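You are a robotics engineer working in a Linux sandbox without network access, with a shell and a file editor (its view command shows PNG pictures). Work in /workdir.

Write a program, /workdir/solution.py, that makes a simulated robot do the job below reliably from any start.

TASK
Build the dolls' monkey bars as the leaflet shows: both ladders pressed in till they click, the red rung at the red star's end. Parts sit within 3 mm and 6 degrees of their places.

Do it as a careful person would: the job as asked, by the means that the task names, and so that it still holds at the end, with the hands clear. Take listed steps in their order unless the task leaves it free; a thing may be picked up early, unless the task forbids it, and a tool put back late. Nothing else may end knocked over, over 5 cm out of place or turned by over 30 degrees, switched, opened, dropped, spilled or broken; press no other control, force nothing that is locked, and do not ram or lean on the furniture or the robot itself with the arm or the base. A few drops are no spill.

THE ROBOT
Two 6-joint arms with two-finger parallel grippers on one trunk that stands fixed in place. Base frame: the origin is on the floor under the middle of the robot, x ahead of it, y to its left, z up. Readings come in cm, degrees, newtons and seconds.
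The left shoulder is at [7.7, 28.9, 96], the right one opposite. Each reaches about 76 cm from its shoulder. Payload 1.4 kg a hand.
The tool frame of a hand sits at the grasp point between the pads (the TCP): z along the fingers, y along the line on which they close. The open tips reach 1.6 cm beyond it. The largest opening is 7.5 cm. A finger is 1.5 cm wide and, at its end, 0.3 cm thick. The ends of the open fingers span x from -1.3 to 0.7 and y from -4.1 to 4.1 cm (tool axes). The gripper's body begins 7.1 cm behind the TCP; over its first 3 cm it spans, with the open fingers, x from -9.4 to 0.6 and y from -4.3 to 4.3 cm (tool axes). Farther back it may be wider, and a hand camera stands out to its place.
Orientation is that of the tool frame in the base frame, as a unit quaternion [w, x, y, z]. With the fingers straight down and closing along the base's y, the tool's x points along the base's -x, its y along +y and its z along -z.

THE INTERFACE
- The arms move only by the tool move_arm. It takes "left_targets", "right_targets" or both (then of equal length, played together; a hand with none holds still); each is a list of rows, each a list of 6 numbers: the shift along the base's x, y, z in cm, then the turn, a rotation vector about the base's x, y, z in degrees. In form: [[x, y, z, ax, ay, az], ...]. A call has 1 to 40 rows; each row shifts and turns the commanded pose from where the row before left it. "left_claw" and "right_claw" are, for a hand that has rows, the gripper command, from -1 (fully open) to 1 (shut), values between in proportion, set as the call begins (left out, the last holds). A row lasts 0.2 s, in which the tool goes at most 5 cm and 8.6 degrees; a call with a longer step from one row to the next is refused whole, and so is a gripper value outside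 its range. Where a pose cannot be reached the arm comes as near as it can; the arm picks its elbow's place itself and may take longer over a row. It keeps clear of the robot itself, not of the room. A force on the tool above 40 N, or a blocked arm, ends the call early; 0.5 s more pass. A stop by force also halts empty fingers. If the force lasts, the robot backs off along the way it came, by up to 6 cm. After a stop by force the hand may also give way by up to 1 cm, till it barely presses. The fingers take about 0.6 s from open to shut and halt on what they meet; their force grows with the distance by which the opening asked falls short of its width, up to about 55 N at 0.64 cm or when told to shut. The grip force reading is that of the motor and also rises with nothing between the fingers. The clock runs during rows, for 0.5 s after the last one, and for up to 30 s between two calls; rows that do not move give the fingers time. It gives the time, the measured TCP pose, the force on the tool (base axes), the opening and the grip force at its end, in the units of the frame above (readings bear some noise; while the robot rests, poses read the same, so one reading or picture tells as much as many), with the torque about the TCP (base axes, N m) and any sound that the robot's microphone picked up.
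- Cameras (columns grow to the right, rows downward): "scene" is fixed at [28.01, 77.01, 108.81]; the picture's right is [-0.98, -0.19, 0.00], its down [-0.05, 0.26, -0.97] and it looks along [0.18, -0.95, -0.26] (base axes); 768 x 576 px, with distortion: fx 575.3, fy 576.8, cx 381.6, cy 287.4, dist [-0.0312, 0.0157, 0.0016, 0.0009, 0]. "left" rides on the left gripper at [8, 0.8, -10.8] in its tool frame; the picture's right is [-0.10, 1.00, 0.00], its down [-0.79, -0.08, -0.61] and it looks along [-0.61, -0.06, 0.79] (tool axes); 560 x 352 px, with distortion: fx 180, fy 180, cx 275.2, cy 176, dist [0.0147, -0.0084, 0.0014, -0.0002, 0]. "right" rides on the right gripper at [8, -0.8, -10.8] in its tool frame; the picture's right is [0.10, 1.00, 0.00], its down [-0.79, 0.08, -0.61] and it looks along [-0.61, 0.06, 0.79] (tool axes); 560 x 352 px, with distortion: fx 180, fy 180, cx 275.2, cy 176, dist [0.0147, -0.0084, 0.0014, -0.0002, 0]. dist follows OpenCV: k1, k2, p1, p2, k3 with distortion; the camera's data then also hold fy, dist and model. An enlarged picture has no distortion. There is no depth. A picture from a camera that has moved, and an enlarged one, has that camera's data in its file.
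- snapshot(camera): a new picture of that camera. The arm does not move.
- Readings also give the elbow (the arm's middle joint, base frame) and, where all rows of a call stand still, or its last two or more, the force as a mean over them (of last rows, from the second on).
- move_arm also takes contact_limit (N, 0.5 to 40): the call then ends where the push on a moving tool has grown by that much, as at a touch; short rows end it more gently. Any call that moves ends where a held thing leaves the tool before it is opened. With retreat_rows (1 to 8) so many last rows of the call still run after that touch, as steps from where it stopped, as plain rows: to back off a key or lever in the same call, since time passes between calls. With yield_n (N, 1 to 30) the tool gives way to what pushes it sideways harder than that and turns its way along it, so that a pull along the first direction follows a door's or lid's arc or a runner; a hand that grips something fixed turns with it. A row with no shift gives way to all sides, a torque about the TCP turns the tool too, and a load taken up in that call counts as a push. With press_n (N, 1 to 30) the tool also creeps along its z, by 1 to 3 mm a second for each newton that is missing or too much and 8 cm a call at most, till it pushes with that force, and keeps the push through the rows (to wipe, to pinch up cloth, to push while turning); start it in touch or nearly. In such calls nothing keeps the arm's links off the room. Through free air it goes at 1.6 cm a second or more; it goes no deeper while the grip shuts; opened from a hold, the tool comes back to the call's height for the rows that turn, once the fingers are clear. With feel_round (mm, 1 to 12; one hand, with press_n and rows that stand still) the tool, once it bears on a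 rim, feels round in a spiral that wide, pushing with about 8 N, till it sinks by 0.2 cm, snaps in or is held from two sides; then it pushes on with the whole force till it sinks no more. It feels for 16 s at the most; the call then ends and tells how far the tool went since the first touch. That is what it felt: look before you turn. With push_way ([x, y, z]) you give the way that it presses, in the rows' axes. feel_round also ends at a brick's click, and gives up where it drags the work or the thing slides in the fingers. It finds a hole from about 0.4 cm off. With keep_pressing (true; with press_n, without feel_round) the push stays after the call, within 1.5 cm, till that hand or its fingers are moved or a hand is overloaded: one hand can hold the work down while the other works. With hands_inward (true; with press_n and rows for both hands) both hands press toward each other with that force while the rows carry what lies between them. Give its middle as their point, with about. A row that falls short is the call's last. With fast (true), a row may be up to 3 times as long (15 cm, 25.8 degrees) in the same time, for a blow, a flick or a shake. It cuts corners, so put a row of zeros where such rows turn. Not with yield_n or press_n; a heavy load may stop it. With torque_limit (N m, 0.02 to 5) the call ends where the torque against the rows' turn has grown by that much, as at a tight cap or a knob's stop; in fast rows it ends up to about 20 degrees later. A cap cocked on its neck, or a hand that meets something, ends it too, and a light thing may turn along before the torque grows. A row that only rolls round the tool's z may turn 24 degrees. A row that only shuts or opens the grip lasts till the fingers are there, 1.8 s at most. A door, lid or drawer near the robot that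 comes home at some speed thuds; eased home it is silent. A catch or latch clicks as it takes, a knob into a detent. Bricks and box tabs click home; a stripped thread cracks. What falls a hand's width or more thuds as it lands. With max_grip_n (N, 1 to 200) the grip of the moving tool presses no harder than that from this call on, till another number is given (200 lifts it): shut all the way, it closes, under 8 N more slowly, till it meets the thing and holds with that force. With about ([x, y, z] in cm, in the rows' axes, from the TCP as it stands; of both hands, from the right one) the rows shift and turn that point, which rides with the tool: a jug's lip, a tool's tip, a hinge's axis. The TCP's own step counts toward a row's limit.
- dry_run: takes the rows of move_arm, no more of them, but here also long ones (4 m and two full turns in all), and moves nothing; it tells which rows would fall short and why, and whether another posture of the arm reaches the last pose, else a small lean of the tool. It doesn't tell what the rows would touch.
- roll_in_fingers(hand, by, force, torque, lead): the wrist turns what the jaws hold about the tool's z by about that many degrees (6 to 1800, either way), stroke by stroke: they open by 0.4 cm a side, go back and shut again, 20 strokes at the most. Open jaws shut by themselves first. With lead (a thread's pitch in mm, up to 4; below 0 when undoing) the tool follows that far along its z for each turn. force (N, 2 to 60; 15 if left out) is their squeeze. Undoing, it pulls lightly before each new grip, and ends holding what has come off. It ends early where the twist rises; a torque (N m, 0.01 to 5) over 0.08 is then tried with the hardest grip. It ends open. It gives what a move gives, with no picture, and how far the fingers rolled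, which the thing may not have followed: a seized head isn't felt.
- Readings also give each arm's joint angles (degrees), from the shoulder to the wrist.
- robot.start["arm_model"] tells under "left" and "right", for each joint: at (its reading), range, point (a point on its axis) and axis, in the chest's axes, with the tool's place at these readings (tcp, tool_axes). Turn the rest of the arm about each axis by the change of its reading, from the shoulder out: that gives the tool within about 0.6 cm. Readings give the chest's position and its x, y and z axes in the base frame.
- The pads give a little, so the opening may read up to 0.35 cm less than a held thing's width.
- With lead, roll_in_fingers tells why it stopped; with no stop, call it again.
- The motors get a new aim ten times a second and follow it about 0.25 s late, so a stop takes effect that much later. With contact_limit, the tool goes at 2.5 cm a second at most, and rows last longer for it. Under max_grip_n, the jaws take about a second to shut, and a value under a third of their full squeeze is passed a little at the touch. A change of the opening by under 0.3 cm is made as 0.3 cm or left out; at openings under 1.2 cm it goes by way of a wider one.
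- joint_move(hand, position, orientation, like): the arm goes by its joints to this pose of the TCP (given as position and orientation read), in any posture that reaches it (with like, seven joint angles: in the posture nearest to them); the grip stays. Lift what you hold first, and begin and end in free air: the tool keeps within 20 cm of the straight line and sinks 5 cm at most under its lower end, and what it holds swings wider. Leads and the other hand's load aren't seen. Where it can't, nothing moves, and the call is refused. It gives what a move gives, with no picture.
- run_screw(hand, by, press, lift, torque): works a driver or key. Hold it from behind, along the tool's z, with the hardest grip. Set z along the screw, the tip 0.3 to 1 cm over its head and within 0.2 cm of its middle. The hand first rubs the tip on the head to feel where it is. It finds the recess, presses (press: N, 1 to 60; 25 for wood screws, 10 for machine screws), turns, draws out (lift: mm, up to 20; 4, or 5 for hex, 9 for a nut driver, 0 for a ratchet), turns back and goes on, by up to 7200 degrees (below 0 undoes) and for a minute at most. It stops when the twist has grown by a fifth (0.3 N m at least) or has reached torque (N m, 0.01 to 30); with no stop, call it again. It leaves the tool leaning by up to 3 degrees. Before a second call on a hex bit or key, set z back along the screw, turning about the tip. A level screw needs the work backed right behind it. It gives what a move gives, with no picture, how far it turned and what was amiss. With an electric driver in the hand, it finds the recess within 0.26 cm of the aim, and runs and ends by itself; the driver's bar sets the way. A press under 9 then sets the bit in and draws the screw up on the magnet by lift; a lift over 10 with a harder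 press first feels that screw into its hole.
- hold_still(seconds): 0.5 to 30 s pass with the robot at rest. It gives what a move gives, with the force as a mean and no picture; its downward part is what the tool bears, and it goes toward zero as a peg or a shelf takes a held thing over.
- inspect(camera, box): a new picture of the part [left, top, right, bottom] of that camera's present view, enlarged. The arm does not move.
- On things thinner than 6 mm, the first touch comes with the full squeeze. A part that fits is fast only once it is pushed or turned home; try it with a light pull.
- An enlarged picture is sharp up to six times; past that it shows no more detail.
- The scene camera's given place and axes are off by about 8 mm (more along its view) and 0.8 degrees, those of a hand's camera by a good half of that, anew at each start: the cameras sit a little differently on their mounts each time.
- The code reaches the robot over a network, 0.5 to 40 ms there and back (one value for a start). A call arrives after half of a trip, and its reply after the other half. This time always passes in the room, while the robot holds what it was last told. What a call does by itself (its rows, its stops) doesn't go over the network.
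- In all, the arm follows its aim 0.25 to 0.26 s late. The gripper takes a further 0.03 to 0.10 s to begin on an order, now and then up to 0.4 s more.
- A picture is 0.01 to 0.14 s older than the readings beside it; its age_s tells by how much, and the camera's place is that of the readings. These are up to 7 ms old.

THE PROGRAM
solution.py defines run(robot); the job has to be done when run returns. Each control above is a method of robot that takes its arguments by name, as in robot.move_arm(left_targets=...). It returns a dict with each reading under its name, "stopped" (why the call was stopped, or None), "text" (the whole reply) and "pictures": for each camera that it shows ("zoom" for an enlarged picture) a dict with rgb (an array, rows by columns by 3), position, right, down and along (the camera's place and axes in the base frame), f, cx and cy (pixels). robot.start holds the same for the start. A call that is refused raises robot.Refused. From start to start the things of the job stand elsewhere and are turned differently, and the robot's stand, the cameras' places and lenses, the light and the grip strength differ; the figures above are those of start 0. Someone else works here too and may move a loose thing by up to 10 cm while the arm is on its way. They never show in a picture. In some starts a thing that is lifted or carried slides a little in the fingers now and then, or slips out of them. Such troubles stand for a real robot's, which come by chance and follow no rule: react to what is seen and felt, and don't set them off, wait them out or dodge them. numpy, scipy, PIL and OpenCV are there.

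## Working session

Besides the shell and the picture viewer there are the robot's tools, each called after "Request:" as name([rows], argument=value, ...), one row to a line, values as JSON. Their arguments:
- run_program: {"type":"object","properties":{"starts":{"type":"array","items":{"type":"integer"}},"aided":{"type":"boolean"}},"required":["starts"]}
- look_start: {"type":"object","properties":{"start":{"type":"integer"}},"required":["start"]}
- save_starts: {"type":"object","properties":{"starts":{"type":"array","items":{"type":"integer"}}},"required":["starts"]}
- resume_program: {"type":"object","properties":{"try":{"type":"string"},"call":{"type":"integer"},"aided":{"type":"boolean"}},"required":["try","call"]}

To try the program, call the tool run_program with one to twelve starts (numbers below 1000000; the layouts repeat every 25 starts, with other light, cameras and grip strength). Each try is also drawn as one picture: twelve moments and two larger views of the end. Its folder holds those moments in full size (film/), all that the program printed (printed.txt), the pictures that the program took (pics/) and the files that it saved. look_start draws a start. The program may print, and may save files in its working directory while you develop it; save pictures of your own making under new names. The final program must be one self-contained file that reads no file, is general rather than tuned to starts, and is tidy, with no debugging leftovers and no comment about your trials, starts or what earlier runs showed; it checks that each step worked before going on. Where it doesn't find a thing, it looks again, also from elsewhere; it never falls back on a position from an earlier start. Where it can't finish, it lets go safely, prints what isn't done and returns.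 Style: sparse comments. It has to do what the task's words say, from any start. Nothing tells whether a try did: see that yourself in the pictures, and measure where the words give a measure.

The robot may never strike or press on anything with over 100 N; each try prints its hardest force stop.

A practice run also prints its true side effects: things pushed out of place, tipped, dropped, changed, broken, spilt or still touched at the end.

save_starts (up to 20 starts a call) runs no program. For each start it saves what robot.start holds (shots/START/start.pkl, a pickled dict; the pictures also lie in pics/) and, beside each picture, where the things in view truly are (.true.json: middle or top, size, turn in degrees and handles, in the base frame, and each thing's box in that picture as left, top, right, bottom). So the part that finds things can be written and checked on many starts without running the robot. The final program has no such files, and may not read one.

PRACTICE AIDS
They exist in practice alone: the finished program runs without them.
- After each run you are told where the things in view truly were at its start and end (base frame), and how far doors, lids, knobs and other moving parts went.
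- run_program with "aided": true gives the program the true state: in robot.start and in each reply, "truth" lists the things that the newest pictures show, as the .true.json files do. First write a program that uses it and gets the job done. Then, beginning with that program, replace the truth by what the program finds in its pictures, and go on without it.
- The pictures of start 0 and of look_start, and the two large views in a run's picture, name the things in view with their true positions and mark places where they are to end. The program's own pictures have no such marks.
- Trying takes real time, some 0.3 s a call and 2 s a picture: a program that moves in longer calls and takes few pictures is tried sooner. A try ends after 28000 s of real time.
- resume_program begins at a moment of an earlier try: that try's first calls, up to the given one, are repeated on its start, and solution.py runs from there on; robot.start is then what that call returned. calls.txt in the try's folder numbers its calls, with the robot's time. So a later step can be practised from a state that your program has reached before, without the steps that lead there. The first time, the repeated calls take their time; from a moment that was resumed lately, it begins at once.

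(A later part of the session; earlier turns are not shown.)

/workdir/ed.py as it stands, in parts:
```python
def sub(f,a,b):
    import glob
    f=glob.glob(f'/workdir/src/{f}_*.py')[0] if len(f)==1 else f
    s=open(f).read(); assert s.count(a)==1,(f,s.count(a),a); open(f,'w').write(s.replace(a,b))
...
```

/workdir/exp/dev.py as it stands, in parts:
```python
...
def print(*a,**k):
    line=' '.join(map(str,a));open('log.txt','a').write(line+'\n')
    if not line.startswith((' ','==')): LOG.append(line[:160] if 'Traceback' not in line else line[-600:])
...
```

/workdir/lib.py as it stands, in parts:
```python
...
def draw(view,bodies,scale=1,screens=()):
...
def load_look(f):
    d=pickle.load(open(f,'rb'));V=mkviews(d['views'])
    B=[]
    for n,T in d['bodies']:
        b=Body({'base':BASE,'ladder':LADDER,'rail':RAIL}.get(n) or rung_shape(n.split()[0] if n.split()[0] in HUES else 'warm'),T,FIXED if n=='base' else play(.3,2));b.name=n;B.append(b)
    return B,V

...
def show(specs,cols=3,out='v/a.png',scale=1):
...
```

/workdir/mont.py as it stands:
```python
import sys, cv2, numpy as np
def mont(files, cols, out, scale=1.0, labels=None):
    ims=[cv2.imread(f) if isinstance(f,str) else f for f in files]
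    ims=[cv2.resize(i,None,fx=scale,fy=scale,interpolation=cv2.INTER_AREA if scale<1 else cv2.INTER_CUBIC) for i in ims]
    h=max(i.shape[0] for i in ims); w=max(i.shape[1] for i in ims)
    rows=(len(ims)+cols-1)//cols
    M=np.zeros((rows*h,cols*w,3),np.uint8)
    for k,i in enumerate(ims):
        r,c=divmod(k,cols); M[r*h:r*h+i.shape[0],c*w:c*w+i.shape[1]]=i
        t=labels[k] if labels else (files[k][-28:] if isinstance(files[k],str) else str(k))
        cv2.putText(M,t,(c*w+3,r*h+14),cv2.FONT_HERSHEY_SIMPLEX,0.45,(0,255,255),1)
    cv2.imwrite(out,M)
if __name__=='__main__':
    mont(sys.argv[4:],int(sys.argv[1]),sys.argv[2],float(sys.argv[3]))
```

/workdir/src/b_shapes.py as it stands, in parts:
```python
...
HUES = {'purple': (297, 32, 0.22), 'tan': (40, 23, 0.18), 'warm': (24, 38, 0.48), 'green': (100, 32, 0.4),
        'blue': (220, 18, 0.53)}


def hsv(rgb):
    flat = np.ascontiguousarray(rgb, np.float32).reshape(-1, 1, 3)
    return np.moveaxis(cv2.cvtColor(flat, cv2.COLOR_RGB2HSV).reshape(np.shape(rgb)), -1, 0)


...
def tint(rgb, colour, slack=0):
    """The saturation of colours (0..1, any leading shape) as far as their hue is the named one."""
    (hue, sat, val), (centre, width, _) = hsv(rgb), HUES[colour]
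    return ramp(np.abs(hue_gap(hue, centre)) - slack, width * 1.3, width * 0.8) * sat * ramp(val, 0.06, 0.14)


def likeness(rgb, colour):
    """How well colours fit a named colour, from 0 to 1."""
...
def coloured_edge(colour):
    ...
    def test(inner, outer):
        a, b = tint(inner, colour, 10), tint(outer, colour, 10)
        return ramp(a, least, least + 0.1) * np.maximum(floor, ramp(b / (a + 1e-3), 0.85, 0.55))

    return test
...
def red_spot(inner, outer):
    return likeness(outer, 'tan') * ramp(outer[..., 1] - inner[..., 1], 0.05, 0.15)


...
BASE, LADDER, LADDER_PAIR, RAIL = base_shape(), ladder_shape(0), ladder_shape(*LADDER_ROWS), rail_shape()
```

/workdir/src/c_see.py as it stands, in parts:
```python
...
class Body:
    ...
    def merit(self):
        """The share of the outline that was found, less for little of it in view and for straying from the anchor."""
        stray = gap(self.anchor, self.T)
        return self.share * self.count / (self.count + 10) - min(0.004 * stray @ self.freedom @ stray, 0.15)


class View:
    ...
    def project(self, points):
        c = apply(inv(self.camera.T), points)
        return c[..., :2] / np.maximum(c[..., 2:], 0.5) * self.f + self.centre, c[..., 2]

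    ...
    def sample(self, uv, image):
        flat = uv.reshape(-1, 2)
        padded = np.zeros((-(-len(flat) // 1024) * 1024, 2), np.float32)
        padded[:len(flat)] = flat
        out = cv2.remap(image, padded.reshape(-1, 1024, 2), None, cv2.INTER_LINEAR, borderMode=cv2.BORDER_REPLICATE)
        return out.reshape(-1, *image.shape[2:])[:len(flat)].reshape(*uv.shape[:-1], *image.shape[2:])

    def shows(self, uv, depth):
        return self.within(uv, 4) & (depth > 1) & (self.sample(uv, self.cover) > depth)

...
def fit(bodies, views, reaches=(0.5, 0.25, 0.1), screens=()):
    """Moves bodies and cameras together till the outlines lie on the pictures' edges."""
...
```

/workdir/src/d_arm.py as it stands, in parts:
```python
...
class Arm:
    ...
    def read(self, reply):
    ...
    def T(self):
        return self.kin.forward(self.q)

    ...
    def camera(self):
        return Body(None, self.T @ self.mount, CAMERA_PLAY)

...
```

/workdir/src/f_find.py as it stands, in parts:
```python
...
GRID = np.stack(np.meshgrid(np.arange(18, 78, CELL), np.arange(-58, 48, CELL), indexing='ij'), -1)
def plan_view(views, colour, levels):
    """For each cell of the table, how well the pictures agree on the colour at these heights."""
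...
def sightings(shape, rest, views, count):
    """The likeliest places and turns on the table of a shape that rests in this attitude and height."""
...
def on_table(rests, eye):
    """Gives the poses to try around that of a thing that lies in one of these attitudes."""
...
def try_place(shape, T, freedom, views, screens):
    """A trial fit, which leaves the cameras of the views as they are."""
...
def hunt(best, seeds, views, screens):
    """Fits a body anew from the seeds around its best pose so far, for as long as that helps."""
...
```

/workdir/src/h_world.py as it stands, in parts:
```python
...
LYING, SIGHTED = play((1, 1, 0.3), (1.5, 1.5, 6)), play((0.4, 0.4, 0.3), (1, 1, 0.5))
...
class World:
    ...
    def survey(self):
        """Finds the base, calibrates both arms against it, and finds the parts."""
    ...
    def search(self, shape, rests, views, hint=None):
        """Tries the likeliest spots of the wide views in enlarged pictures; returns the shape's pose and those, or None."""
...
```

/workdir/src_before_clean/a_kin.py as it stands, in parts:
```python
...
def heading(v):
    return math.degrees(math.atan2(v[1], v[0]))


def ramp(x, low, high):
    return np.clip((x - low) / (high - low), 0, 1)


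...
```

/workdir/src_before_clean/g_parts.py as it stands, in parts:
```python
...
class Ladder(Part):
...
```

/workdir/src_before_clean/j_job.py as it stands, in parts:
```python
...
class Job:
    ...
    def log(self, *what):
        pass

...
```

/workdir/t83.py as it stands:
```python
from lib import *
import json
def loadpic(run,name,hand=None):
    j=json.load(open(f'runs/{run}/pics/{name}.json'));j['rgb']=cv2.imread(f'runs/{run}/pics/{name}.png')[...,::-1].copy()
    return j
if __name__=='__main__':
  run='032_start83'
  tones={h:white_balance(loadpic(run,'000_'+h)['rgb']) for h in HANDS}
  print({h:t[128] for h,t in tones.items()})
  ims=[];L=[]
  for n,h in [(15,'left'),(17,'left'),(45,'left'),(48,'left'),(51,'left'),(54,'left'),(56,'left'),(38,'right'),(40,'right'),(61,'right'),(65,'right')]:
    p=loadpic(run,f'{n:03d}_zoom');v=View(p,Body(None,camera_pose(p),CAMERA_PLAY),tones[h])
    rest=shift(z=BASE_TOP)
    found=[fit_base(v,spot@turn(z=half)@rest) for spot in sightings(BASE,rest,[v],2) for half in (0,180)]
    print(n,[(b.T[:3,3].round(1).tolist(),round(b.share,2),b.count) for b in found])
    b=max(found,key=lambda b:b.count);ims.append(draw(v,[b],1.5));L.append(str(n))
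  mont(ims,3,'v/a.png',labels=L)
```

View /workdir/v/a.png

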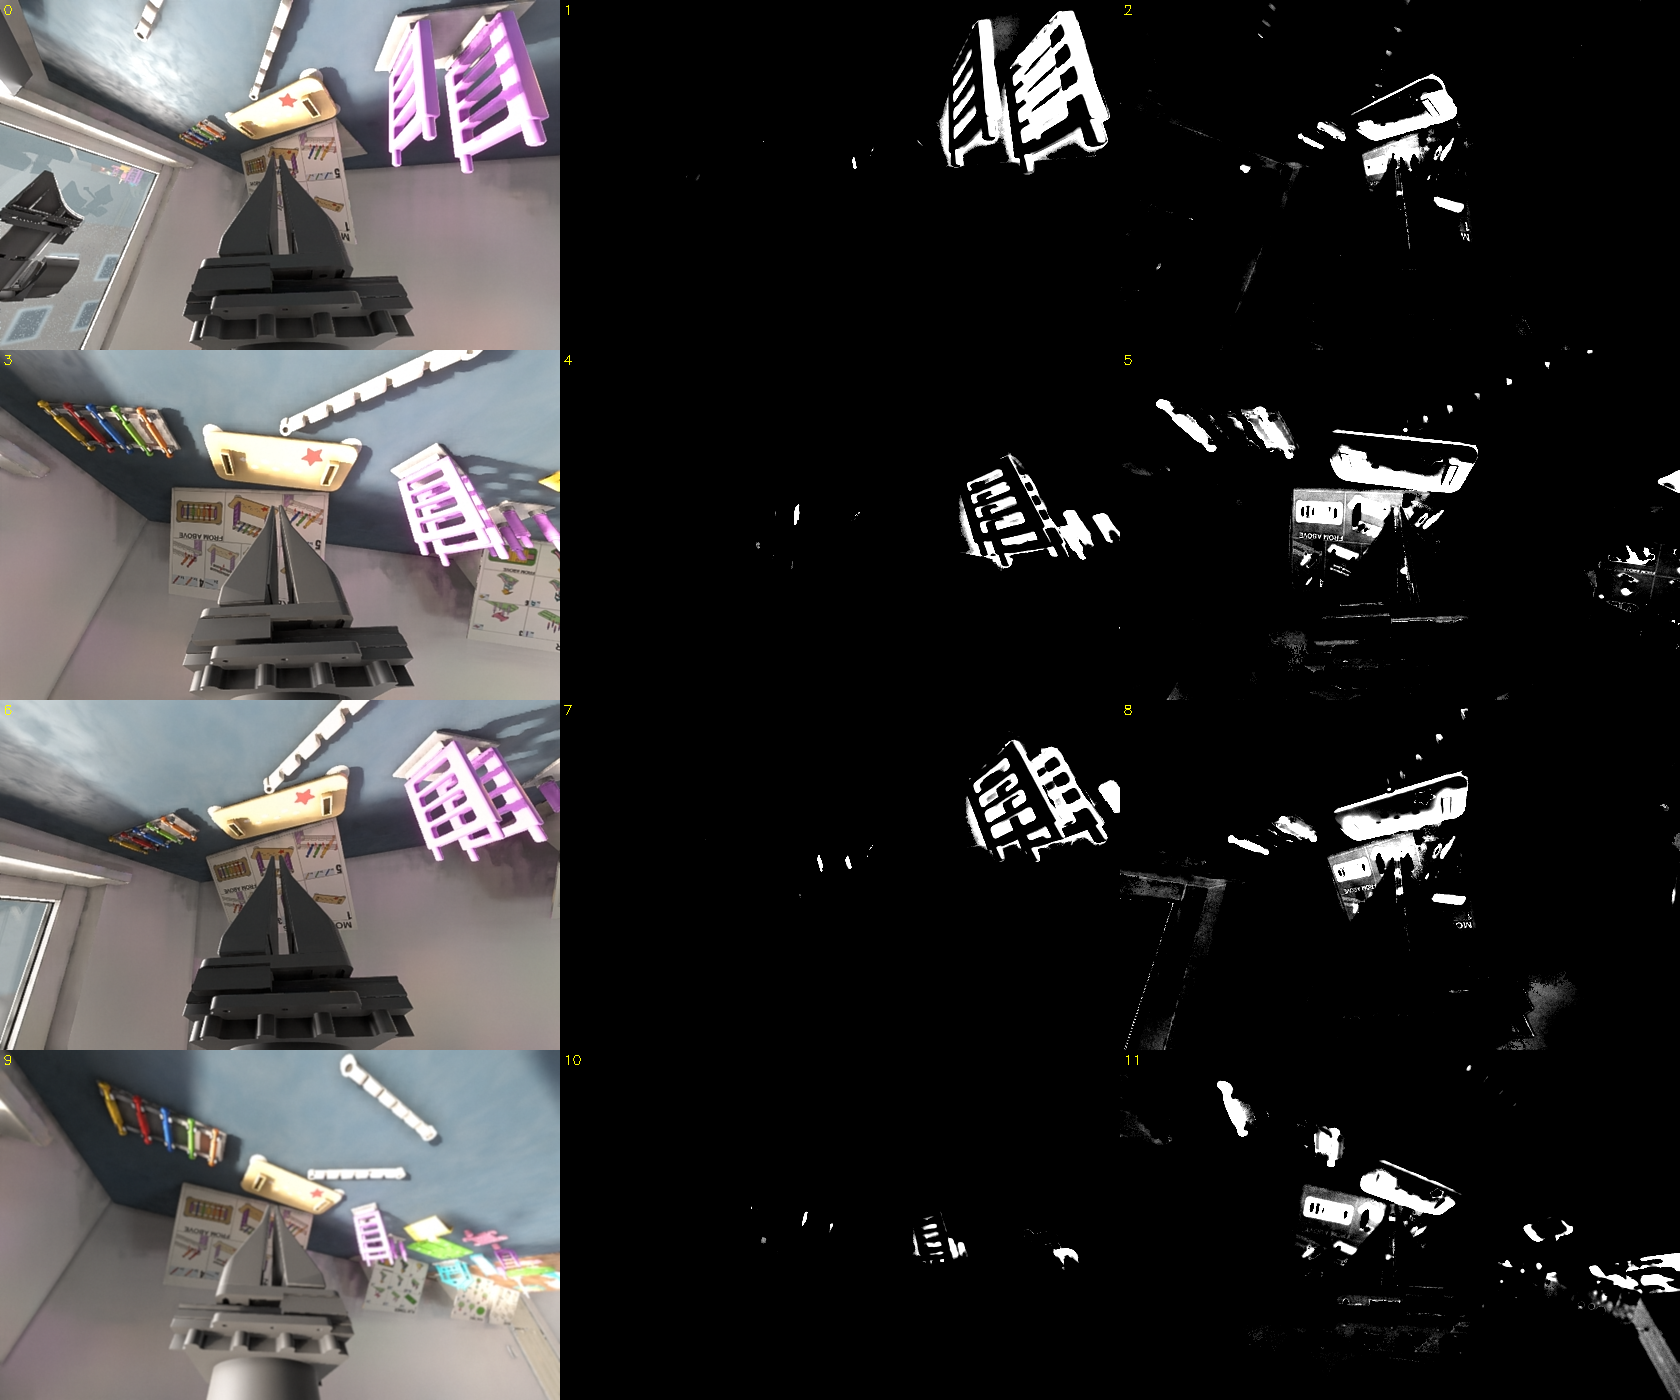

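```bash
cd /workdir; grep -v "tried\|search\|push\|closed" runs/032_start83/log.txt | cut -c1-170 | sed -n 7,60p; cat chk.py; python3 chk.py 032 | cut -c1-170 | head -50
```

```text
  base [56.77 -5.6  75.2 ] -0.6 [-0.51  0.5   0.09 -1.04  0.2   0.19] [-0.45  0.82  0.23  0.88  0.83  0.21]
== t674 c628 ladder left cost 0.4 [ 0.8  -0.    7.67] lean 70 w 1.2 spin 0 from [54.76 19.95 81.95] 
  1 sight ladder s0.95/238 d [-0.45  0.01  0.43 -0.05 -0.27 -2.85] cams 0.95/238/0.3 
  2 sight ladder s0.94/193 d [ 0.29 -0.32  0.29  0.5   0.51  0.41] cams 0.94/193/0.2 
  3 sight ladder s0.89/187 d [-0.35  0.36 -0.05  0.15 -0.27 -0.05] cams 0.89/187/0.2 
  4 pick ladder s0.94/103 d [-0.04 -0.01 -0.31  0.4   0.05  0.48] cams 0.94/103/0.0 
  5 aim ladder s0.91/572 d [-0.08  0.01  0.31 -0.19 -0.67 -0.36] off [0.2  0.2  3.35 0.2  0.22 3.34] cams 0.94/596/0.3 0.81/863/0.2 
  6 aim ladder s0.93/689 d [-0.01  0.   -0.09 -0.07  0.22  0.03] off [-0.22  0.23  1.87 -0.22  0.23  1.9 ] cams 0.91/587/0.3 0.85/881/0.2 
  7 aim ladder s0.91/704 d [-0.01 -0.07  0.06  0.74 -0.12  0.1 ] off [-0.34  0.25  1.31 -0.33  0.28  1.39] cams 0.89/618/0.3 0.89/876/0.2 
   !! 687 ['heard: snap']
ladder: no way was found to bring it there
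== t770 c736 ladder left cost 0.2 [ 0.8  -0.    7.67] lean 63 w 1.2 spin 0 from [57.5  26.2  82.63] 
  8 sight ladder s0.95/228 d [-0.01 -0.2   0.12 -0.06  0.36 -5.5 ] cams 0.95/228/0.1 
  9 sight ladder s0.72/159 d [ 0.02 -0.63 -0.08  0.74  0.38  0.03] cams 0.76/159/0.3 
  10 sight ladder s0.83/186 d [-0.11  0.46 -0.02 -0.08 -0.14 -0.06] cams 0.89/186/0.2 
  11 pick ladder s0.96/108 d [-0.09  0.17 -0.44 -1.35 -0.16 -0.16] cams 0.96/108/0.1 
  12 aim ladder s0.78/457 d [-0.04  0.02  0.36 -0.1  -0.47  0.33] off [0.1  0.07 3.12 0.1  0.1  3.14] cams 0.88/761/0.2 0.70/601/0.1 
  13 aim ladder s0.77/566 d [ 0.    0.01  0.07  0.    0.21 -0.12] off [-0.88  0.66  1.13 -0.88  0.6   1.27] cams 0.82/860/0.1 0.83/746/0.1 
  14 aim ladder s0.63/457 d [-0.02  0.08  0.08  0.09  0.1  -0.16] off [-0.53  0.31  1.35 -0.53  0.31  1.42] cams 0.75/758/0.2 0.80/732/0.0 
  15 aim ladder s0.81/530 d [ 0.03 -0.04 -0.1  -0.29 -0.16  0.3 ] off [-0.2  -0.03  1.07 -0.2  -0.01  1.02] cams 0.90/853/0.2 0.83/683/0.1 
   !! 796 ['heard: snap']
== t851 c800 rail right cost 0.2 [-1.7   0.69  1.53] lean 43 w 2.6 spin 0 from [43.87  4.17 74.85] 
  16 sight rail s0.95/391 d [ 0.16  0.21  0.06  0.77 -0.63  0.3 ] cams 0.95/391/0.0 
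  17 sight rail s0.91/385 d [ 0.12 -0.11  0.   -0.01  0.21 -0.11] cams 0.92/385/0.1 
  18 pick rail s0.90/359 d [-0.04  0.09  0.08 -0.08 -1.27 -0.33] cams 0.90/359/0.0 
  19 aim rail s0.95/1420 d [ 0.    0.01 -0.01 -0.1   0.55 -0.06] off [-0.13 -0.08  4.26  0.01 -0.08  4.04] cams 0.85/1252/0.3 0.87/1297/0.1 
  20 aim rail s0.94/1650 d [0.   0.   0.   0.04 0.2  0.01] off [-0.18 -0.24  2.88 -0.18 -0.24  2.74] cams 0.85/1409/0.4 0.87/1387/0.1 
  21 aim rail s0.93/1649 d [ 0.   -0.   -0.   -0.02  0.11 -0.03] off [-0.13 -0.13  2.26 -0.07 -0.13  2.31] cams 0.84/1363/0.4 0.87/1397/0.1 
  22 aim rail s0.95/1504 d [ 0.    0.01 -0.    0.07  0.52  0.03] off [-0.05 -0.03  0.14 -0.08 -0.03  0.1 ] cams 0.83/1169/0.3 0.86/1191/0.1 
  23 check rail s0.97/734 d [-0.03 -0.02 -0.11  0.1   0.02  0.04] off [-0.09 -0.04 -0.   -0.12 -0.04  0.01] cams 0.88/546/0.3 0.89/520/0.1 
== t909 c862 rail right cost 1.8 [0.96 0.   0.98] lean 48 w 1.2 spin 0 from [30.36 -1.98 74.85] 
  24 sight rail s0.92/174 d [ 0.04 -0.24  0.23 -0.4  -0.75  0.26] cams 0.92/174/0.1 
  25 sight rail s0.94/203 d [ 0.05  0.   -0.11  0.05  0.31 -0.19] cams 0.94/203/0.1 
  26 sight rail s0.56/225 d [-0.   -0.06 -0.05  0.24  0.77 -0.04] cams 0.83/225/0.1 
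  27 pick rail s0.84/234 d [-0.1  -0.06  0.11  0.11 -0.77  0.09] cams 0.84/234/0.0 
  28 aim rail s0.91/1140 d [ 0.06  0.05  0.03 -0.11  0.43 -0.47] off [-0.19 -0.16  4.75 -0.1  -0.16  4.45] cams 0.89/1234/0.2 0.91/2047/0.2 
  29 aim rail s0.92/1360 d [ 0.02  0.    0.01  0.03  0.23 -0.19] off [-0.11  0.19  2.   -0.2   0.19  1.97] cams 0.87/1166/0.2 0.93/1761/0.1 
  30 aim rail s0.92/1320 d [-0.04 -0.03 -0.03 -0.44  0.68  0.24] off [0.36 0.11 2.01 0.53 0.1  2.01] cams 0.89/1108/0.2 0.92/1730/0.2 
  31 aim rail s0.92/1319 d [ 0.    0.01  0.    0.09  0.02 -0.17] off [0.38 0.08 2.01 0.48 0.08 2.  ] cams 0.90/1122/0.1 0.91/1727/0.1 
  32 aim rail s0.90/1300 d [ 0.    0.01  0.    0.04  0.02 -0.11] off [0.13 0.07 2.61 0.15 0.07 2.67] cams 0.90/1133/0.2 0.90/2073/0.1 
  33 aim rail s0.93/1355 d [ 0.01  0.01  0.    0.01  0.1  -0.16] off [-0.24 -0.15  2.07 -0.21 -0.15  2.12] cams 0.89/1160/0.3 0.93/1788/0.1 
  34 aim rail s0.86/1173 d [-0.07 -0.04 -0.08 -0.26  3.27  0.33] off [-0.03  0.    0.69  0.06 -0.01  0.01] cams 0.79/904/0.2 0.94/1645/0.2 
  35 aim rail s0.82/1226 d [ 0.    0.    0.    0.21  0.02 -0.28] off [ 0.09 -0.01  2.17 -0.04 -0.01  2.1 ] cams 0.77/886/0.3 0.92/1742/0.1 
  36 aim rail s0.84/1230 d [ 0.01  0.04  0.01 -0.11  0.06 -0.09] off [-0.39 -0.23  2.03 -0.32 -0.23  2.12] cams 0.77/930/0.1 0.90/1670/0.1 
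  37 aim rail s0.95/1023 d [-0.02 -0.04 -0.02 -0.05  0.15  0.33] off [-0.06  0.01  0.02  0.13  0.01 -0.01] cams 0.89/1012/0.1 0.94/1583/0.2 
  38 check rail s0.93/550 d [-0.04 -0.01  0.02  0.11 -0.07  0.05] off [-0.04 -0.02  0.01  0.08 -0.02 -0.03] cams 0.88/385/0.3 0.97/886/0.1 
== t1010 c993 red rung right cost 0.6 [-0.73  0.    0.9 ] lean 47 w 1.2 spin 0 from [ 51.87 -40.84  75.76] 
  39 sight red rung s0.93/172 d [ 0.26 -0.53  0.14  0.04  0.33  0.38] cams 0.93/172/0.1 
  40 sight red rung s0.90/134 d [-0.05 -0.06 -0.08 -0.08 -0.28  0.1 ] cams 0.90/134/0.0 
  41 sight red rung s0.89/122 d [-0.01  0.01 -0.03 -0.04 -0.29  0.07] cams 0.89/122/0.0 
  42 pick red rung s1.00/88 d [ 0.05 -0.07  0.02 -0.21 -0.1   0.05] cams 1.00/88/0.0 
  43 aim red rung s0.82/178 d [-0.13  0.    0.27 -0.1  -0.24  0.41] off [0.23 0.43 3.49 0.23 0.41 3.49] cams 0.95/725/0.2 0.92/746/0.2 
  44 aim red rung s0.91/210 d [ 0.01 -0.   -0.03  0.31  0.09 -0.28] off [-0.06  0.13  1.45 -0.06  0.14  1.36] cams 0.94/593/0.4 0.91/706/0.2 
  45 aim red rung s0.90/142 d [-0.04  0.02  0.05 -0.18 -0.28 -0.08] off [0.05 0.04 0.02 0.05 0.01 0.02] cams 0.95/560/0.2 0.94/622/0.2 
import glob,re,sys
for run in sorted(glob.glob(f'runs/{sys.argv[1]}_start*')):
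    low=[];n=0
    for l in open(run+'/log.txt'):
        m=re.match(r'\s+(\d+) (\w+) (.*?) s(\S+)/(\d+)',l)
        if m and float(m[4])<.75: low.append(f'{m[1]}:{m[2]}:{m[3].split()[0]}:{m[4]}')
    t=open(run+'/log.txt').read()
    print(run[5:],'None',t.count(' None'),'stop',t.count('stopover'),'aims',t.count(' aim '),' '.join(low[:12]))
032_start72 None 0 stop 0 aims 33 16:pick:rail:0.74
032_start77 None 0 stop 1 aims 32 
032_start81 None 0 stop 0 aims 38 10:pick:ladder:0.00
032_start83 None 7 stop 0 aims 40 9:sight:ladder:0.72 14:aim:ladder:0.63 26:sight:rail:0.56 48:sight:orange:0.70 49:sight:orange:0.72 64:check:yellow:0.72
032_start84 None 0 stop 0 aims 38 64:check:yellow:0.66 81:aim:blue:0.72
032_start85 None 1 stop 0 aims 29 
032_start86 None 0 stop 0 aims 34 
032_start87 None 1 stop 0 aims 34 
032_start88 None 0 stop 1 aims 34 71:aim:blue:0.54 73:aim:blue:0.57 74:aim:blue:0.54
032_start89 None 2 stop 0 aims 39 
032_start90 None 0 stop 0 aims 33 
032_start91 None 0 stop 1 aims 33 
```

```bash
cd /workdir; cat > t85.py <<'E'
from lib import *
show([('032_start83','search001',[0,1]),('032_start83','search012',[4,5]),('032_start83',1,None),('032_start83',2,None),('032_start83',3,None),('032_start83',4,None),('032_start83',5,None)],4)
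E
python3 t85.py; du -sh runs; df -h /workdir | tail -1
```

```text
9.0G	runs
/dev/vda        252G   11G   71G  13% /
```

View /workdir/v/a.png

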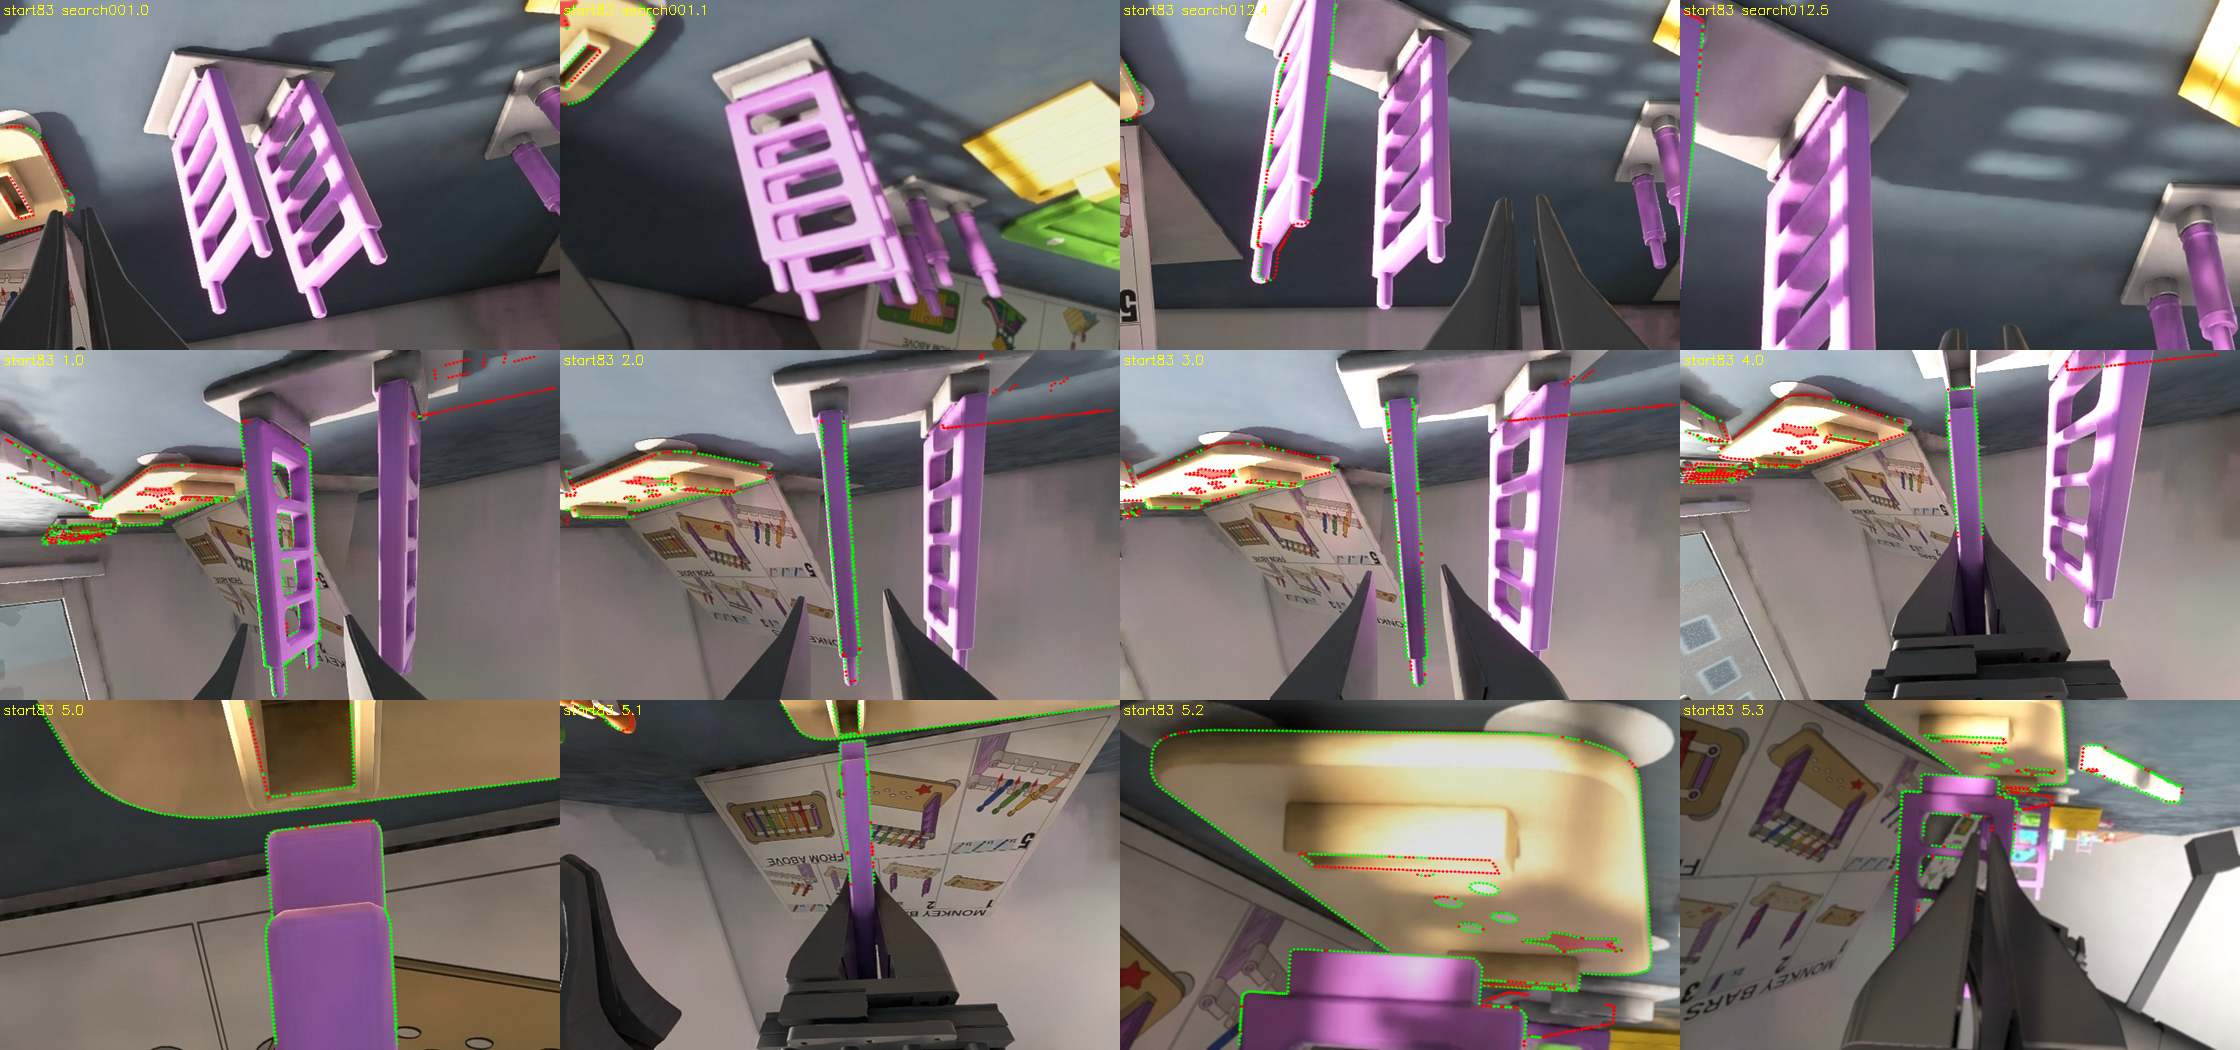

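```bash
cd /workdir; cp -r src src_before_glare; cat > p1.py <<'E'
from ed import *
sub('b','''    (hue, sat, val), (centre, width, _) = hsv(rgb), HUES[colour]
    return''','''    (hue, sat, val), (centre, width, _) = hsv(rgb), HUES[colour]
    if colour in BLEACHED:
        sat = sat + np.clip(0.35 - sat, 0, 3 * sat) * ramp(val, 0.9, 0.99)
    return''')
sub('b','''        'blue': (220, 18, 0.53)}
''','''        'blue': (220, 18, 0.53)}
BLEACHED = ('purple', 'tan')  # in direct sun these come out nearly white, with a halo of their colour
''')
sub('b','''        return ramp(a, least, least + 0.1) * np.maximum(floor, ramp(b / (a + 1e-3), 0.85, 0.55))
''','''        plain = ramp(a, least, least + 0.1) * np.maximum(floor, ramp(b / (a + 1e-3), 0.85, 0.55))
        glaring = ramp(inner.max(-1), 0.85, 0.95) * ramp(outer.max(-1), 0.68, 0.5) * ramp(np.maximum(a, b), 0.1, 0.2)
        return np.maximum(plain, 0.7 * glaring * (colour in BLEACHED))
''')
sub('b','''    return likeness(outer, 'tan') * ramp(outer[..., 1] - inner[..., 1], 0.05, 0.15)
''','''    return ramp(inner[..., 0] - inner[..., 1], 0.08, 0.16) * ramp(outer[..., 1] - inner[..., 1], 0.05, 0.15)
''')
E
cat ed.py; PYTHONPATH=. python3 p1.py; python3 t83.py
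cat > t86.py <<'E'
from lib import *
run=sys.argv[1]
B,V=load_look(f'runs/{run}/survey.pkl')
for s in sightings(LADDER_PAIR,Ladder.rests[0][0],V,4): print(s[:3,3],heading(s[:3,0]))
s=sightings(LADDER_PAIR,Ladder.rests[0][0],V,4)[0]
B,C=load_look(f'runs/{run}/search001.pkl');C=C[:2]
group=Ladder.rests[0][:1];eye=C[0].camera.T[:3,3]
b=try_place(LADDER_PAIR,s@group[0],LYING,C,B);print(b.T[:3,3],heading(b.T[:3,0]),b.merit(),b.count)
b=hunt(b,on_table(group,eye),C,B);print(b.T[:3,3],heading(b.T[:3,0]),b.merit(),b.count)
fit([b],C,(.5,.2,.1));ims=[draw(c,[b]) for c in C]
P=plan_view(V,'purple',np.linspace(74.7,90.6,6)[1:-1]);ims.append(cv2.resize(np.dstack([(P*255).astype('u1')]*3),None,fx=1.5,fy=1.5))
mont(ims,3,'v/b.png')
E
python3 t86.py 032_start83
```

```text
def sub(f,a,b):
    import glob
    f=glob.glob(f'/workdir/src/{f}_*.py')[0] if len(f)==1 else f
    s=open(f).read(); assert s.count(a)==1,(f,s.count(a),a); open(f,'w').write(s.replace(a,b))
def between(f,a,b,new):
    "replace from the start of a up to (not including) b; b None = end"
    import glob
    f=glob.glob(f'/workdir/src/{f}_*.py')[0] if len(f)==1 else f
    s=open(f).read(); assert s.count(a)==1,(f,s.count(a),a)
    i=s.index(a); j=len(s) if b is None else s.index(b,i+1)
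    open(f,'w').write(s[:i]+new+s[j:])
{'left': array([0.5, 0.5, 0.5], dtype=float32), 'right': array([0.5, 0.5, 0.5], dtype=float32)}
15 [([55.3, -4.7, 74.7], np.float64(0.79), 81), ([55.1, -4.6, 74.8], np.float64(0.68), 68), ([74.6, -30.5, 74.7], np.float64(0.28), 15), ([74.9, -30.5, 75.0], np.float64(0.35), 18)]
17 [([55.5, -5.5, 74.7], np.float64(0.84), 150), ([54.6, -5.0, 75.3], np.float64(0.66), 118), ([70.6, -19.3, 75.1], np.float64(0.36), 53), ([70.6, -19.4, 75.1], np.float64(0.36), 52)]
45 [([55.4, -4.4, 74.8], np.float64(0.76), 94), ([55.5, -4.4, 74.8], np.float64(0.65), 78), ([71.8, -28.9, 75.9], np.float64(0.32), 18), ([71.7, -28.8, 75.8], np.float64(0.37), 21)]
48 [([56.1, -3.7, 75.4], np.float64(0.9), 138), ([56.1, -3.7, 75.4], np.float64(0.71), 107), ([72.9, -17.3, 74.8], np.float64(0.32), 29), ([73.0, -17.6, 74.9], np.float64(0.3), 27)]
51 [([55.7, -3.8, 75.4], np.float64(0.88), 141), ([55.7, -3.8, 75.5], np.float64(0.73), 114), ([78.1, -8.5, 75.1], np.float64(0.38), 33), ([78.0, -8.7, 75.2], np.float64(0.32), 28)]
54 [([55.4, -4.4, 75.3], np.float64(0.85), 138), ([55.4, -4.4, 75.3], np.float64(0.73), 116), ([77.8, -8.7, 75.1], np.float64(0.34), 28), ([77.9, -8.8, 74.9], np.float64(0.37), 30)]
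56 [([55.5, -4.2, 74.8], np.float64(0.89), 127), ([55.2, -4.2, 74.9], np.float64(0.69), 96), ([62.8, -10.0, 75.3], np.float64(0.4), 43), ([62.7, -9.9, 75.3], np.float64(0.32), 35)]
38 [([56.7, -4.3, 76.1], np.float64(0.67), 70), ([56.8, -4.3, 76.1], np.float64(0.78), 81), ([75.9, -20.2, 75.0], np.float64(0.38), 35), ([75.5, -19.8, 75.5], np.float64(0.32), 29)]
40 [([57.2, -4.9, 75.9], np.float64(0.84), 144), ([57.2, -5.0, 75.9], np.float64(0.67), 111), ([64.9, -8.8, 75.6], np.float64(0.3), 36), ([65.1, -8.7, 75.5], np.float64(0.3), 37)]
61 [([57.1, -4.6, 75.8], np.float64(0.78), 93), ([57.1, -4.6, 75.9], np.float64(0.61), 73), ([50.8, 43.1, 77.4], np.float64(0.35), 21), ([51.1, 42.7, 76.1], np.float64(0.1), 6)]
65 [([57.0, -4.3, 75.7], np.float64(0.77), 111), ([57.0, -4.3, 75.7], np.float64(0.6), 88), ([73.0, -15.0, 74.8], np.float64(0.47), 74), ([72.6, -14.9, 75.2], np.float64(0.43), 69)]
[53.4 22.1  0. ] 160.0
[57.3 25.1  0. ] 0.0
[62.4 43.1  0. ] 59.99999999999999
[63.3 45.5  0. ] 10.0
[53.77 22.35 74.77] 166.5894286138997 0.2795510052517769 240
[55.63 22.91 74.54] 150.9815218869612 0.8811060614108367 766
```

View /workdir/v/b.png

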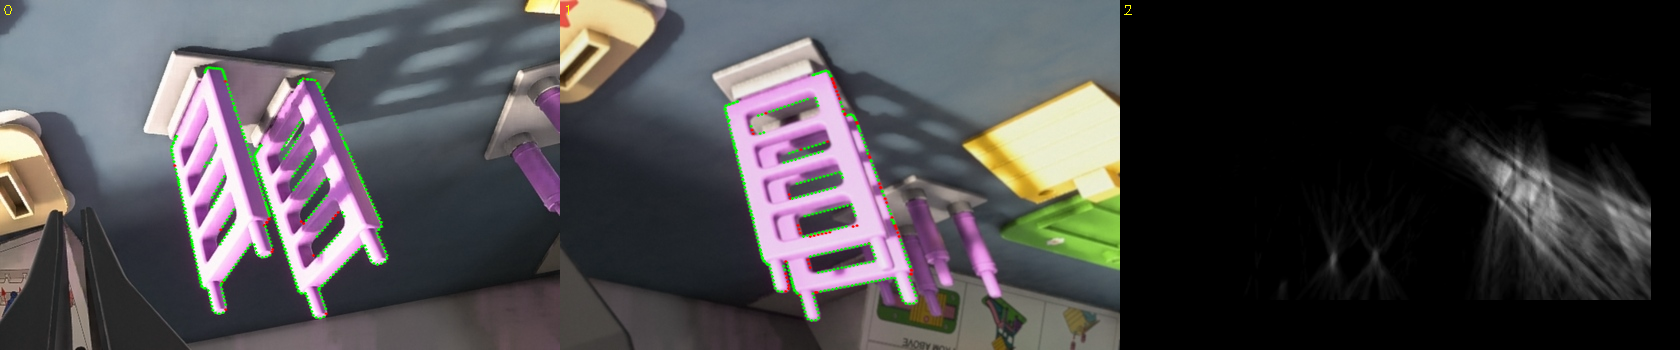

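```bash
cd /workdir; cat > t87.py <<'E'
from lib import *
import re,lib
def pv(views, colour, levels):
    total, count = 0.0, 0
    for view in views:
        image = likeness(view.rgb, colour).astype(np.float32)
        if MODE>=1: image=np.maximum(image,cv2.dilate(image,np.ones((11,11)))*ramp(view.rgb.min(-1),.8,.9)).astype('f4')
        if MODE>=2:
            val=view.rgb.max(-1);image=(image*ramp(val/cv2.dilate(val*image,np.ones((11,11))).clip(.05),.4,.6)).astype('f4')
        for z in levels:
            uv, depth = view.project(np.dstack([GRID, np.full(GRID.shape[:2], z)]))
            shown = view.shows(uv, depth)
            total, count = total + shown * view.sample(uv, image), count + shown
    return (total / np.maximum(count, 1)).astype(np.float32)
lib.plan_view=pv
for run in sorted(glob.glob('runs/03[12]_start*')):
    t=open(run+'/log.txt').read();m=re.search(r'search 1 purple 20 \[(.*?)\] (-?\d+)',t)
    p,h=(np.array(m[1].split(),float),float(m[2])) if m else (np.array([55.63,22.91,0]),151)
    B,V=load_look(run+'/survey.pkl');o=[]
    for MODE in (0,1,2):
        s=sightings(LADDER_PAIR,Ladder.rests[0][0],V,4)[0];o.append(f'{np.linalg.norm(s[:2,3]-p[:2]):.1f}/{(heading(s[:3,0])-h+90)%180-90:.0f}')
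    print(run[5:],*o,t.split('search 1 ')[0].count('tried'))
E
python3 t87.py
```

```text
031_start56 0.2/-2 0.2/-2 0.4/-2 0
031_start71 0.4/0 0.4/0 0.4/0 0
031_start72 0.1/3 0.1/3 0.1/3 0
031_start73 9.9/84 9.9/84 9.6/84 7
031_start74 0.9/1 0.9/1 1.8/31 0
031_start75 1.0/0 1.0/0 1.4/0 0
031_start76 12.4/29 12.4/29 12.4/34 7
031_start77 0.2/0 0.2/0 0.2/0 0
031_start78 0.2/0 0.2/0 0.2/0 0
031_start79 1.0/0 1.0/0 0.4/0 0
031_start80 0.4/3 0.4/3 0.3/8 0
031_start82 0.3/3 0.3/3 0.6/8 0
032_start72 0.2/3 0.2/3 0.2/3 0
032_start77 0.2/0 0.2/0 0.2/0 0
032_start81 0.3/-1 0.3/-1 0.5/-1 0
032_start83 2.4/9 1.6/84 0.9/-1 7
032_start84 1.7/34 1.7/34 1.0/-1 2
032_start85 7.6/34 7.6/34 7.6/34 7
032_start86 0.3/0 0.3/0 0.3/0 0
032_start87 1.2/84 1.2/84 1.2/84 6
032_start88 0.4/-2 0.4/-2 0.1/-2 0
032_start89 0.7/-1 0.7/-1 0.4/-1 0
032_start90 0.1/-1 0.1/-1 0.1/-1 0
032_start91 1.0/19 1.0/19 1.0/19 0
```

```bash
cd /workdir; for r in 031_start73 031_start76 032_start85 032_start87 032_start84; do echo $r; sed -n '1,/search 3/p' runs/$r/log.txt | head -22| cut -c1-90; done; grep -h "search 1 purple" runs/0[23]*/log.txt | grep -c None;  grep -h "search 1 purple" runs/0[23]*/log.txt | wc -l
```

```text
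031_start73
   tried [64.59 26.92 74.72] 0.39 346
   tried [70.07 33.11 74.62] 0.17 162
   tried [78.2  31.79 74.63] 0.07 73
   tried [78.2  31.79 74.63] 0.07 73
   tried [57.03 48.32 74.67] 0.04 55
   tried [76.6  39.83 74.74] 0.06 75
   tried [60.52 46.78 74.61] 0.11 107
  search 1 purple 20 None
   tried [62.94 24.23 74.7 ] 0.68 484
   tried [66.7  22.53 74.6 ] 0.04 38
   tried [66.53 29.9  74.69] 0.71 492
   tried [61.74 29.59 74.8 ] 0.11 91
   tried [62.23 27.71 74.7 ] 0.25 118
   tried [66.76 30.24 74.67] 0.06 38
   tried [66.54 29.89 74.67] 0.71 494
   tried [66.51 31.15 74.59] 0.03 25
   tried [71.54 30.62 74.12] 0.19 110
   tried [59.98 26.84 74.57] 0.06 53
   tried [75.49 33.08 74.  ] 0.16 100
   tried [67.58 34.04 74.7 ] 0.09 60
   tried [67.58 34.04 74.7 ] 0.09 60
   tried [84.95 44.15 74.59] 0.03 24
031_start76
   tried [67.32 28.49 74.56] 0.17 152
   tried [69.29 31.14 74.65] 0.11 109
   tried [77.81 31.53 74.68] 0.07 73
   tried [77.81 31.53 74.68] 0.07 73
   tried [59.47 45.43 74.66] 0.08 85
   tried [59.47 45.43 74.66] 0.08 85
   tried [67.47 45.86 74.76] 0.09 88
  search 1 purple 20 None
  search 2 purple 10 [66.6  30.18 74.66] 157 0
   tried [67.44 22.59 74.75] 0.07 43
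  search 3 purple 10 [64.   23.95 74.69] 157 0
032_start85
   tried [56.67 30.23 74.58] 0.17 159
   tried [54.67 29.12 74.7 ] 0.37 348
   tried [57.84 32.73 74.76] 0.09 95
   tried [59.01 48.03 74.65] 0.03 43
   tried [63.27 40.6  74.66] 0.1 97
   tried [63.27 40.6  74.66] 0.1 97
   tried [62.04 46.57 74.77] 0.06 65
  search 1 purple 20 None
   tried [53.24 25.89 74.69] 0.65 418
   tried [60.41 41.92 74.62] 0.1 86
   tried [55.88 32.01 74.73] 0.7 498
   tried [54.53 36.48 74.8 ] 0.09 76
   tried [ 71.7  -11.66  74.73] 0.04 8
   tried [51.03 30.88 74.77] 0.11 87
   tried [62.51 45.65 74.7 ] 0.18 99
   tried [56.43 31.66 74.79] 0.15 112
   tried [60.8  44.2  74.61] 0.22 123
   tried [65.84 22.84 74.52] 0.05 44
   tried [55.84 32.01 74.73] 0.68 484
   tried [73.15 40.27 74.72] 0.05 39
   tried [53.11 31.4  74.  ] 0.12 80
   tried [58.89 46.62 74.56] 0.01 15
032_start87
   tried [54.94 24.32 74.84] 0.32 280
   tried [63.92 47.54 74.67] 0.08 76
   tried [63.92 47.54 74.67] 0.08 76
   tried [60.21 47.82 74.76] 0.04 57
   tried [65.37 27.85 74.68] 0.05 54
   tried [65.37 27.85 74.68] 0.05 54
  search 1 purple 20 None
   tried [57.19 26.92 74.76] 0.67 513
   tried [54.84 21.27 74.72] 0.03 37
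   tried [53.19 21.55 74.74] 0.52 403
   tried [65.34 19.75 74.81] 0.11 94
   tried [57.19 26.93 74.76] 0.67 488
   tried [52.99 25.07 74.65] 0.06 49
   tried [53.16 21.54 74.73] 0.53 389
   tried [54.77 31.33 74.65] 0.06 50
   tried [54.77 31.33 74.65] 0.06 50
   tried [55.79 29.98 74.65] 0.05 41
   tried [61.46 43.72 73.91] 0.16 72
   tried [63.85 15.55 74.53] 0.06 55
   tried [61.65 45.3  74.17] 0.22 118
   tried [47.83 26.77 74.52] 0.07 66
   tried [47.83 26.77 74.52] 0.07 66
032_start84
   tried [58.78 23.12 74.63] 0.39 344
   tried [60.21 23.81 74.8 ] 0.19 181
  search 1 purple 20 [58.63 22.98 74.63] 151 0
  search 2 white 9 [37.63  8.2  74.85] 168 0
  search 3 white 9 [41.9  -8.21 74.89] 110 0
19
96
```

```bash
cd /workdir; cat > t87.py <<'E'
from lib import *
import re,lib,os
def pv(views, colour, levels):
    images=[]
    for view in views:
        image = likeness(view.rgb, colour).astype(np.float32)
        if MODE[1]: image=np.maximum(image,cv2.dilate(image,np.ones((11,11)))*ramp(view.rgb.min(-1),.8,.9)).astype('f4')
        images.append(image)
    out=[]
    for z in levels:
        total, count = 0.0, 0
        for view,image in zip(views,images):
            uv, depth = view.project(np.dstack([GRID, np.full(GRID.shape[:2], z)]))
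            shown = view.shows(uv, depth)
            total, count = total + shown * view.sample(uv, image), count + shown
        out.append((total / np.maximum(count, 1))**MODE[0])
    return np.mean(out,0).astype(np.float32)
lib.plan_view=pv
R=[];ims=[]
for run in sorted(glob.glob('runs/0[23]*_start*'))[-70:]:
    if not os.path.exists(run+'/survey.pkl'): continue
    t=open(run+'/log.txt').read();m=re.search(r'search 1 purple 20 \[(.*?)\] (-?\d+)',t)
    if m: p,h=np.array(m[1].split(),float),float(m[2])
    else:
        q=[np.array(x.split(),float) for x in re.findall(r'ladder \w+ cost.*from \[(.*?)\]',t)[:2]]
        if len(q)<2: continue
        p,h=(q[0]+q[1])/2,heading(q[0]-q[1])+90
    try: B,V=load_look(run+'/survey.pkl')
    except Exception as e: continue
    o=[];r=[]
    for MODE in ((1,0),(3,0),(3,1),(6,1)):
        S=sightings(LADDER_PAIR,Ladder.rests[0][0],V,4)
        s=S[0] if S else np.eye(4);d,a=np.linalg.norm(s[:2,3]-p[:2]),(heading(s[:3,0])-h+90)%180-90;o.append(f'{d:.1f}/{a:.0f}');r.append(d<1.3 and abs(a)<11)
    R.append(r)
    if not all(r): print(run[5:],*o)
print(np.sum(R,0),len(R))
E
time python3 t87.py
```

```text
024_start18 0.6/-88 1.2/-3 1.2/-3 1.2/-3
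025_start26 2.0/28 1.5/28 1.5/28 1.1/23
025_start33 1.8/29 0.7/-1 0.7/-1 0.7/-1
025_start37 2.3/39 2.3/39 2.5/39 2.0/24
025_start41 0.8/19 0.5/-1 0.5/-1 0.5/-1
027_start51 1.7/28 1.1/23 1.1/23 1.1/23
028_start55 20.8/-2 20.7/-7 20.7/3 20.7/3
028_start58 1.8/34 0.8/-1 0.8/-1 0.8/-1
028_start59 1.6/24 0.9/24 0.9/24 1.6/24
029_start58 1.8/28 0.8/-2 0.8/-2 0.8/-2
029_start59 1.9/24 1.2/19 1.2/19 1.7/24
029_start60 1.9/29 1.9/34 1.9/34 1.2/24
030_start56 2.4/-33 2.1/-28 2.1/-28 2.1/-28
030_start64 4.0/-90 4.1/-90 4.1/-90 4.1/-90
030_start66 1.1/19 0.5/-1 0.5/-1 0.5/-1
030_start67 4.7/51 4.7/51 4.7/51 4.7/51
030_start68 3.0/23 1.6/-17 1.6/-17 3.0/18
030_start70 3.0/-26 3.2/-26 3.2/-26 3.5/-26
031_start73 0.5/87 1.4/-8 1.4/-8 1.4/-8
031_start76 1.9/23 1.4/23 1.4/23 1.3/23
032_start83 2.9/4 2.2/24 2.7/79 0.8/-6
032_start84 1.7/34 1.2/-1 1.2/-1 1.2/-1
032_start85 2.2/28 1.8/33 1.8/33 1.4/23
032_start87 0.5/-86 0.9/-1 0.9/-1 0.9/4
032_start91 1.0/19 0.5/-1 0.5/-1 0.3/-1
[44 53 53 54] 69
real	3m15.689s
user	3m18.644s
sys	0m1.481s
```

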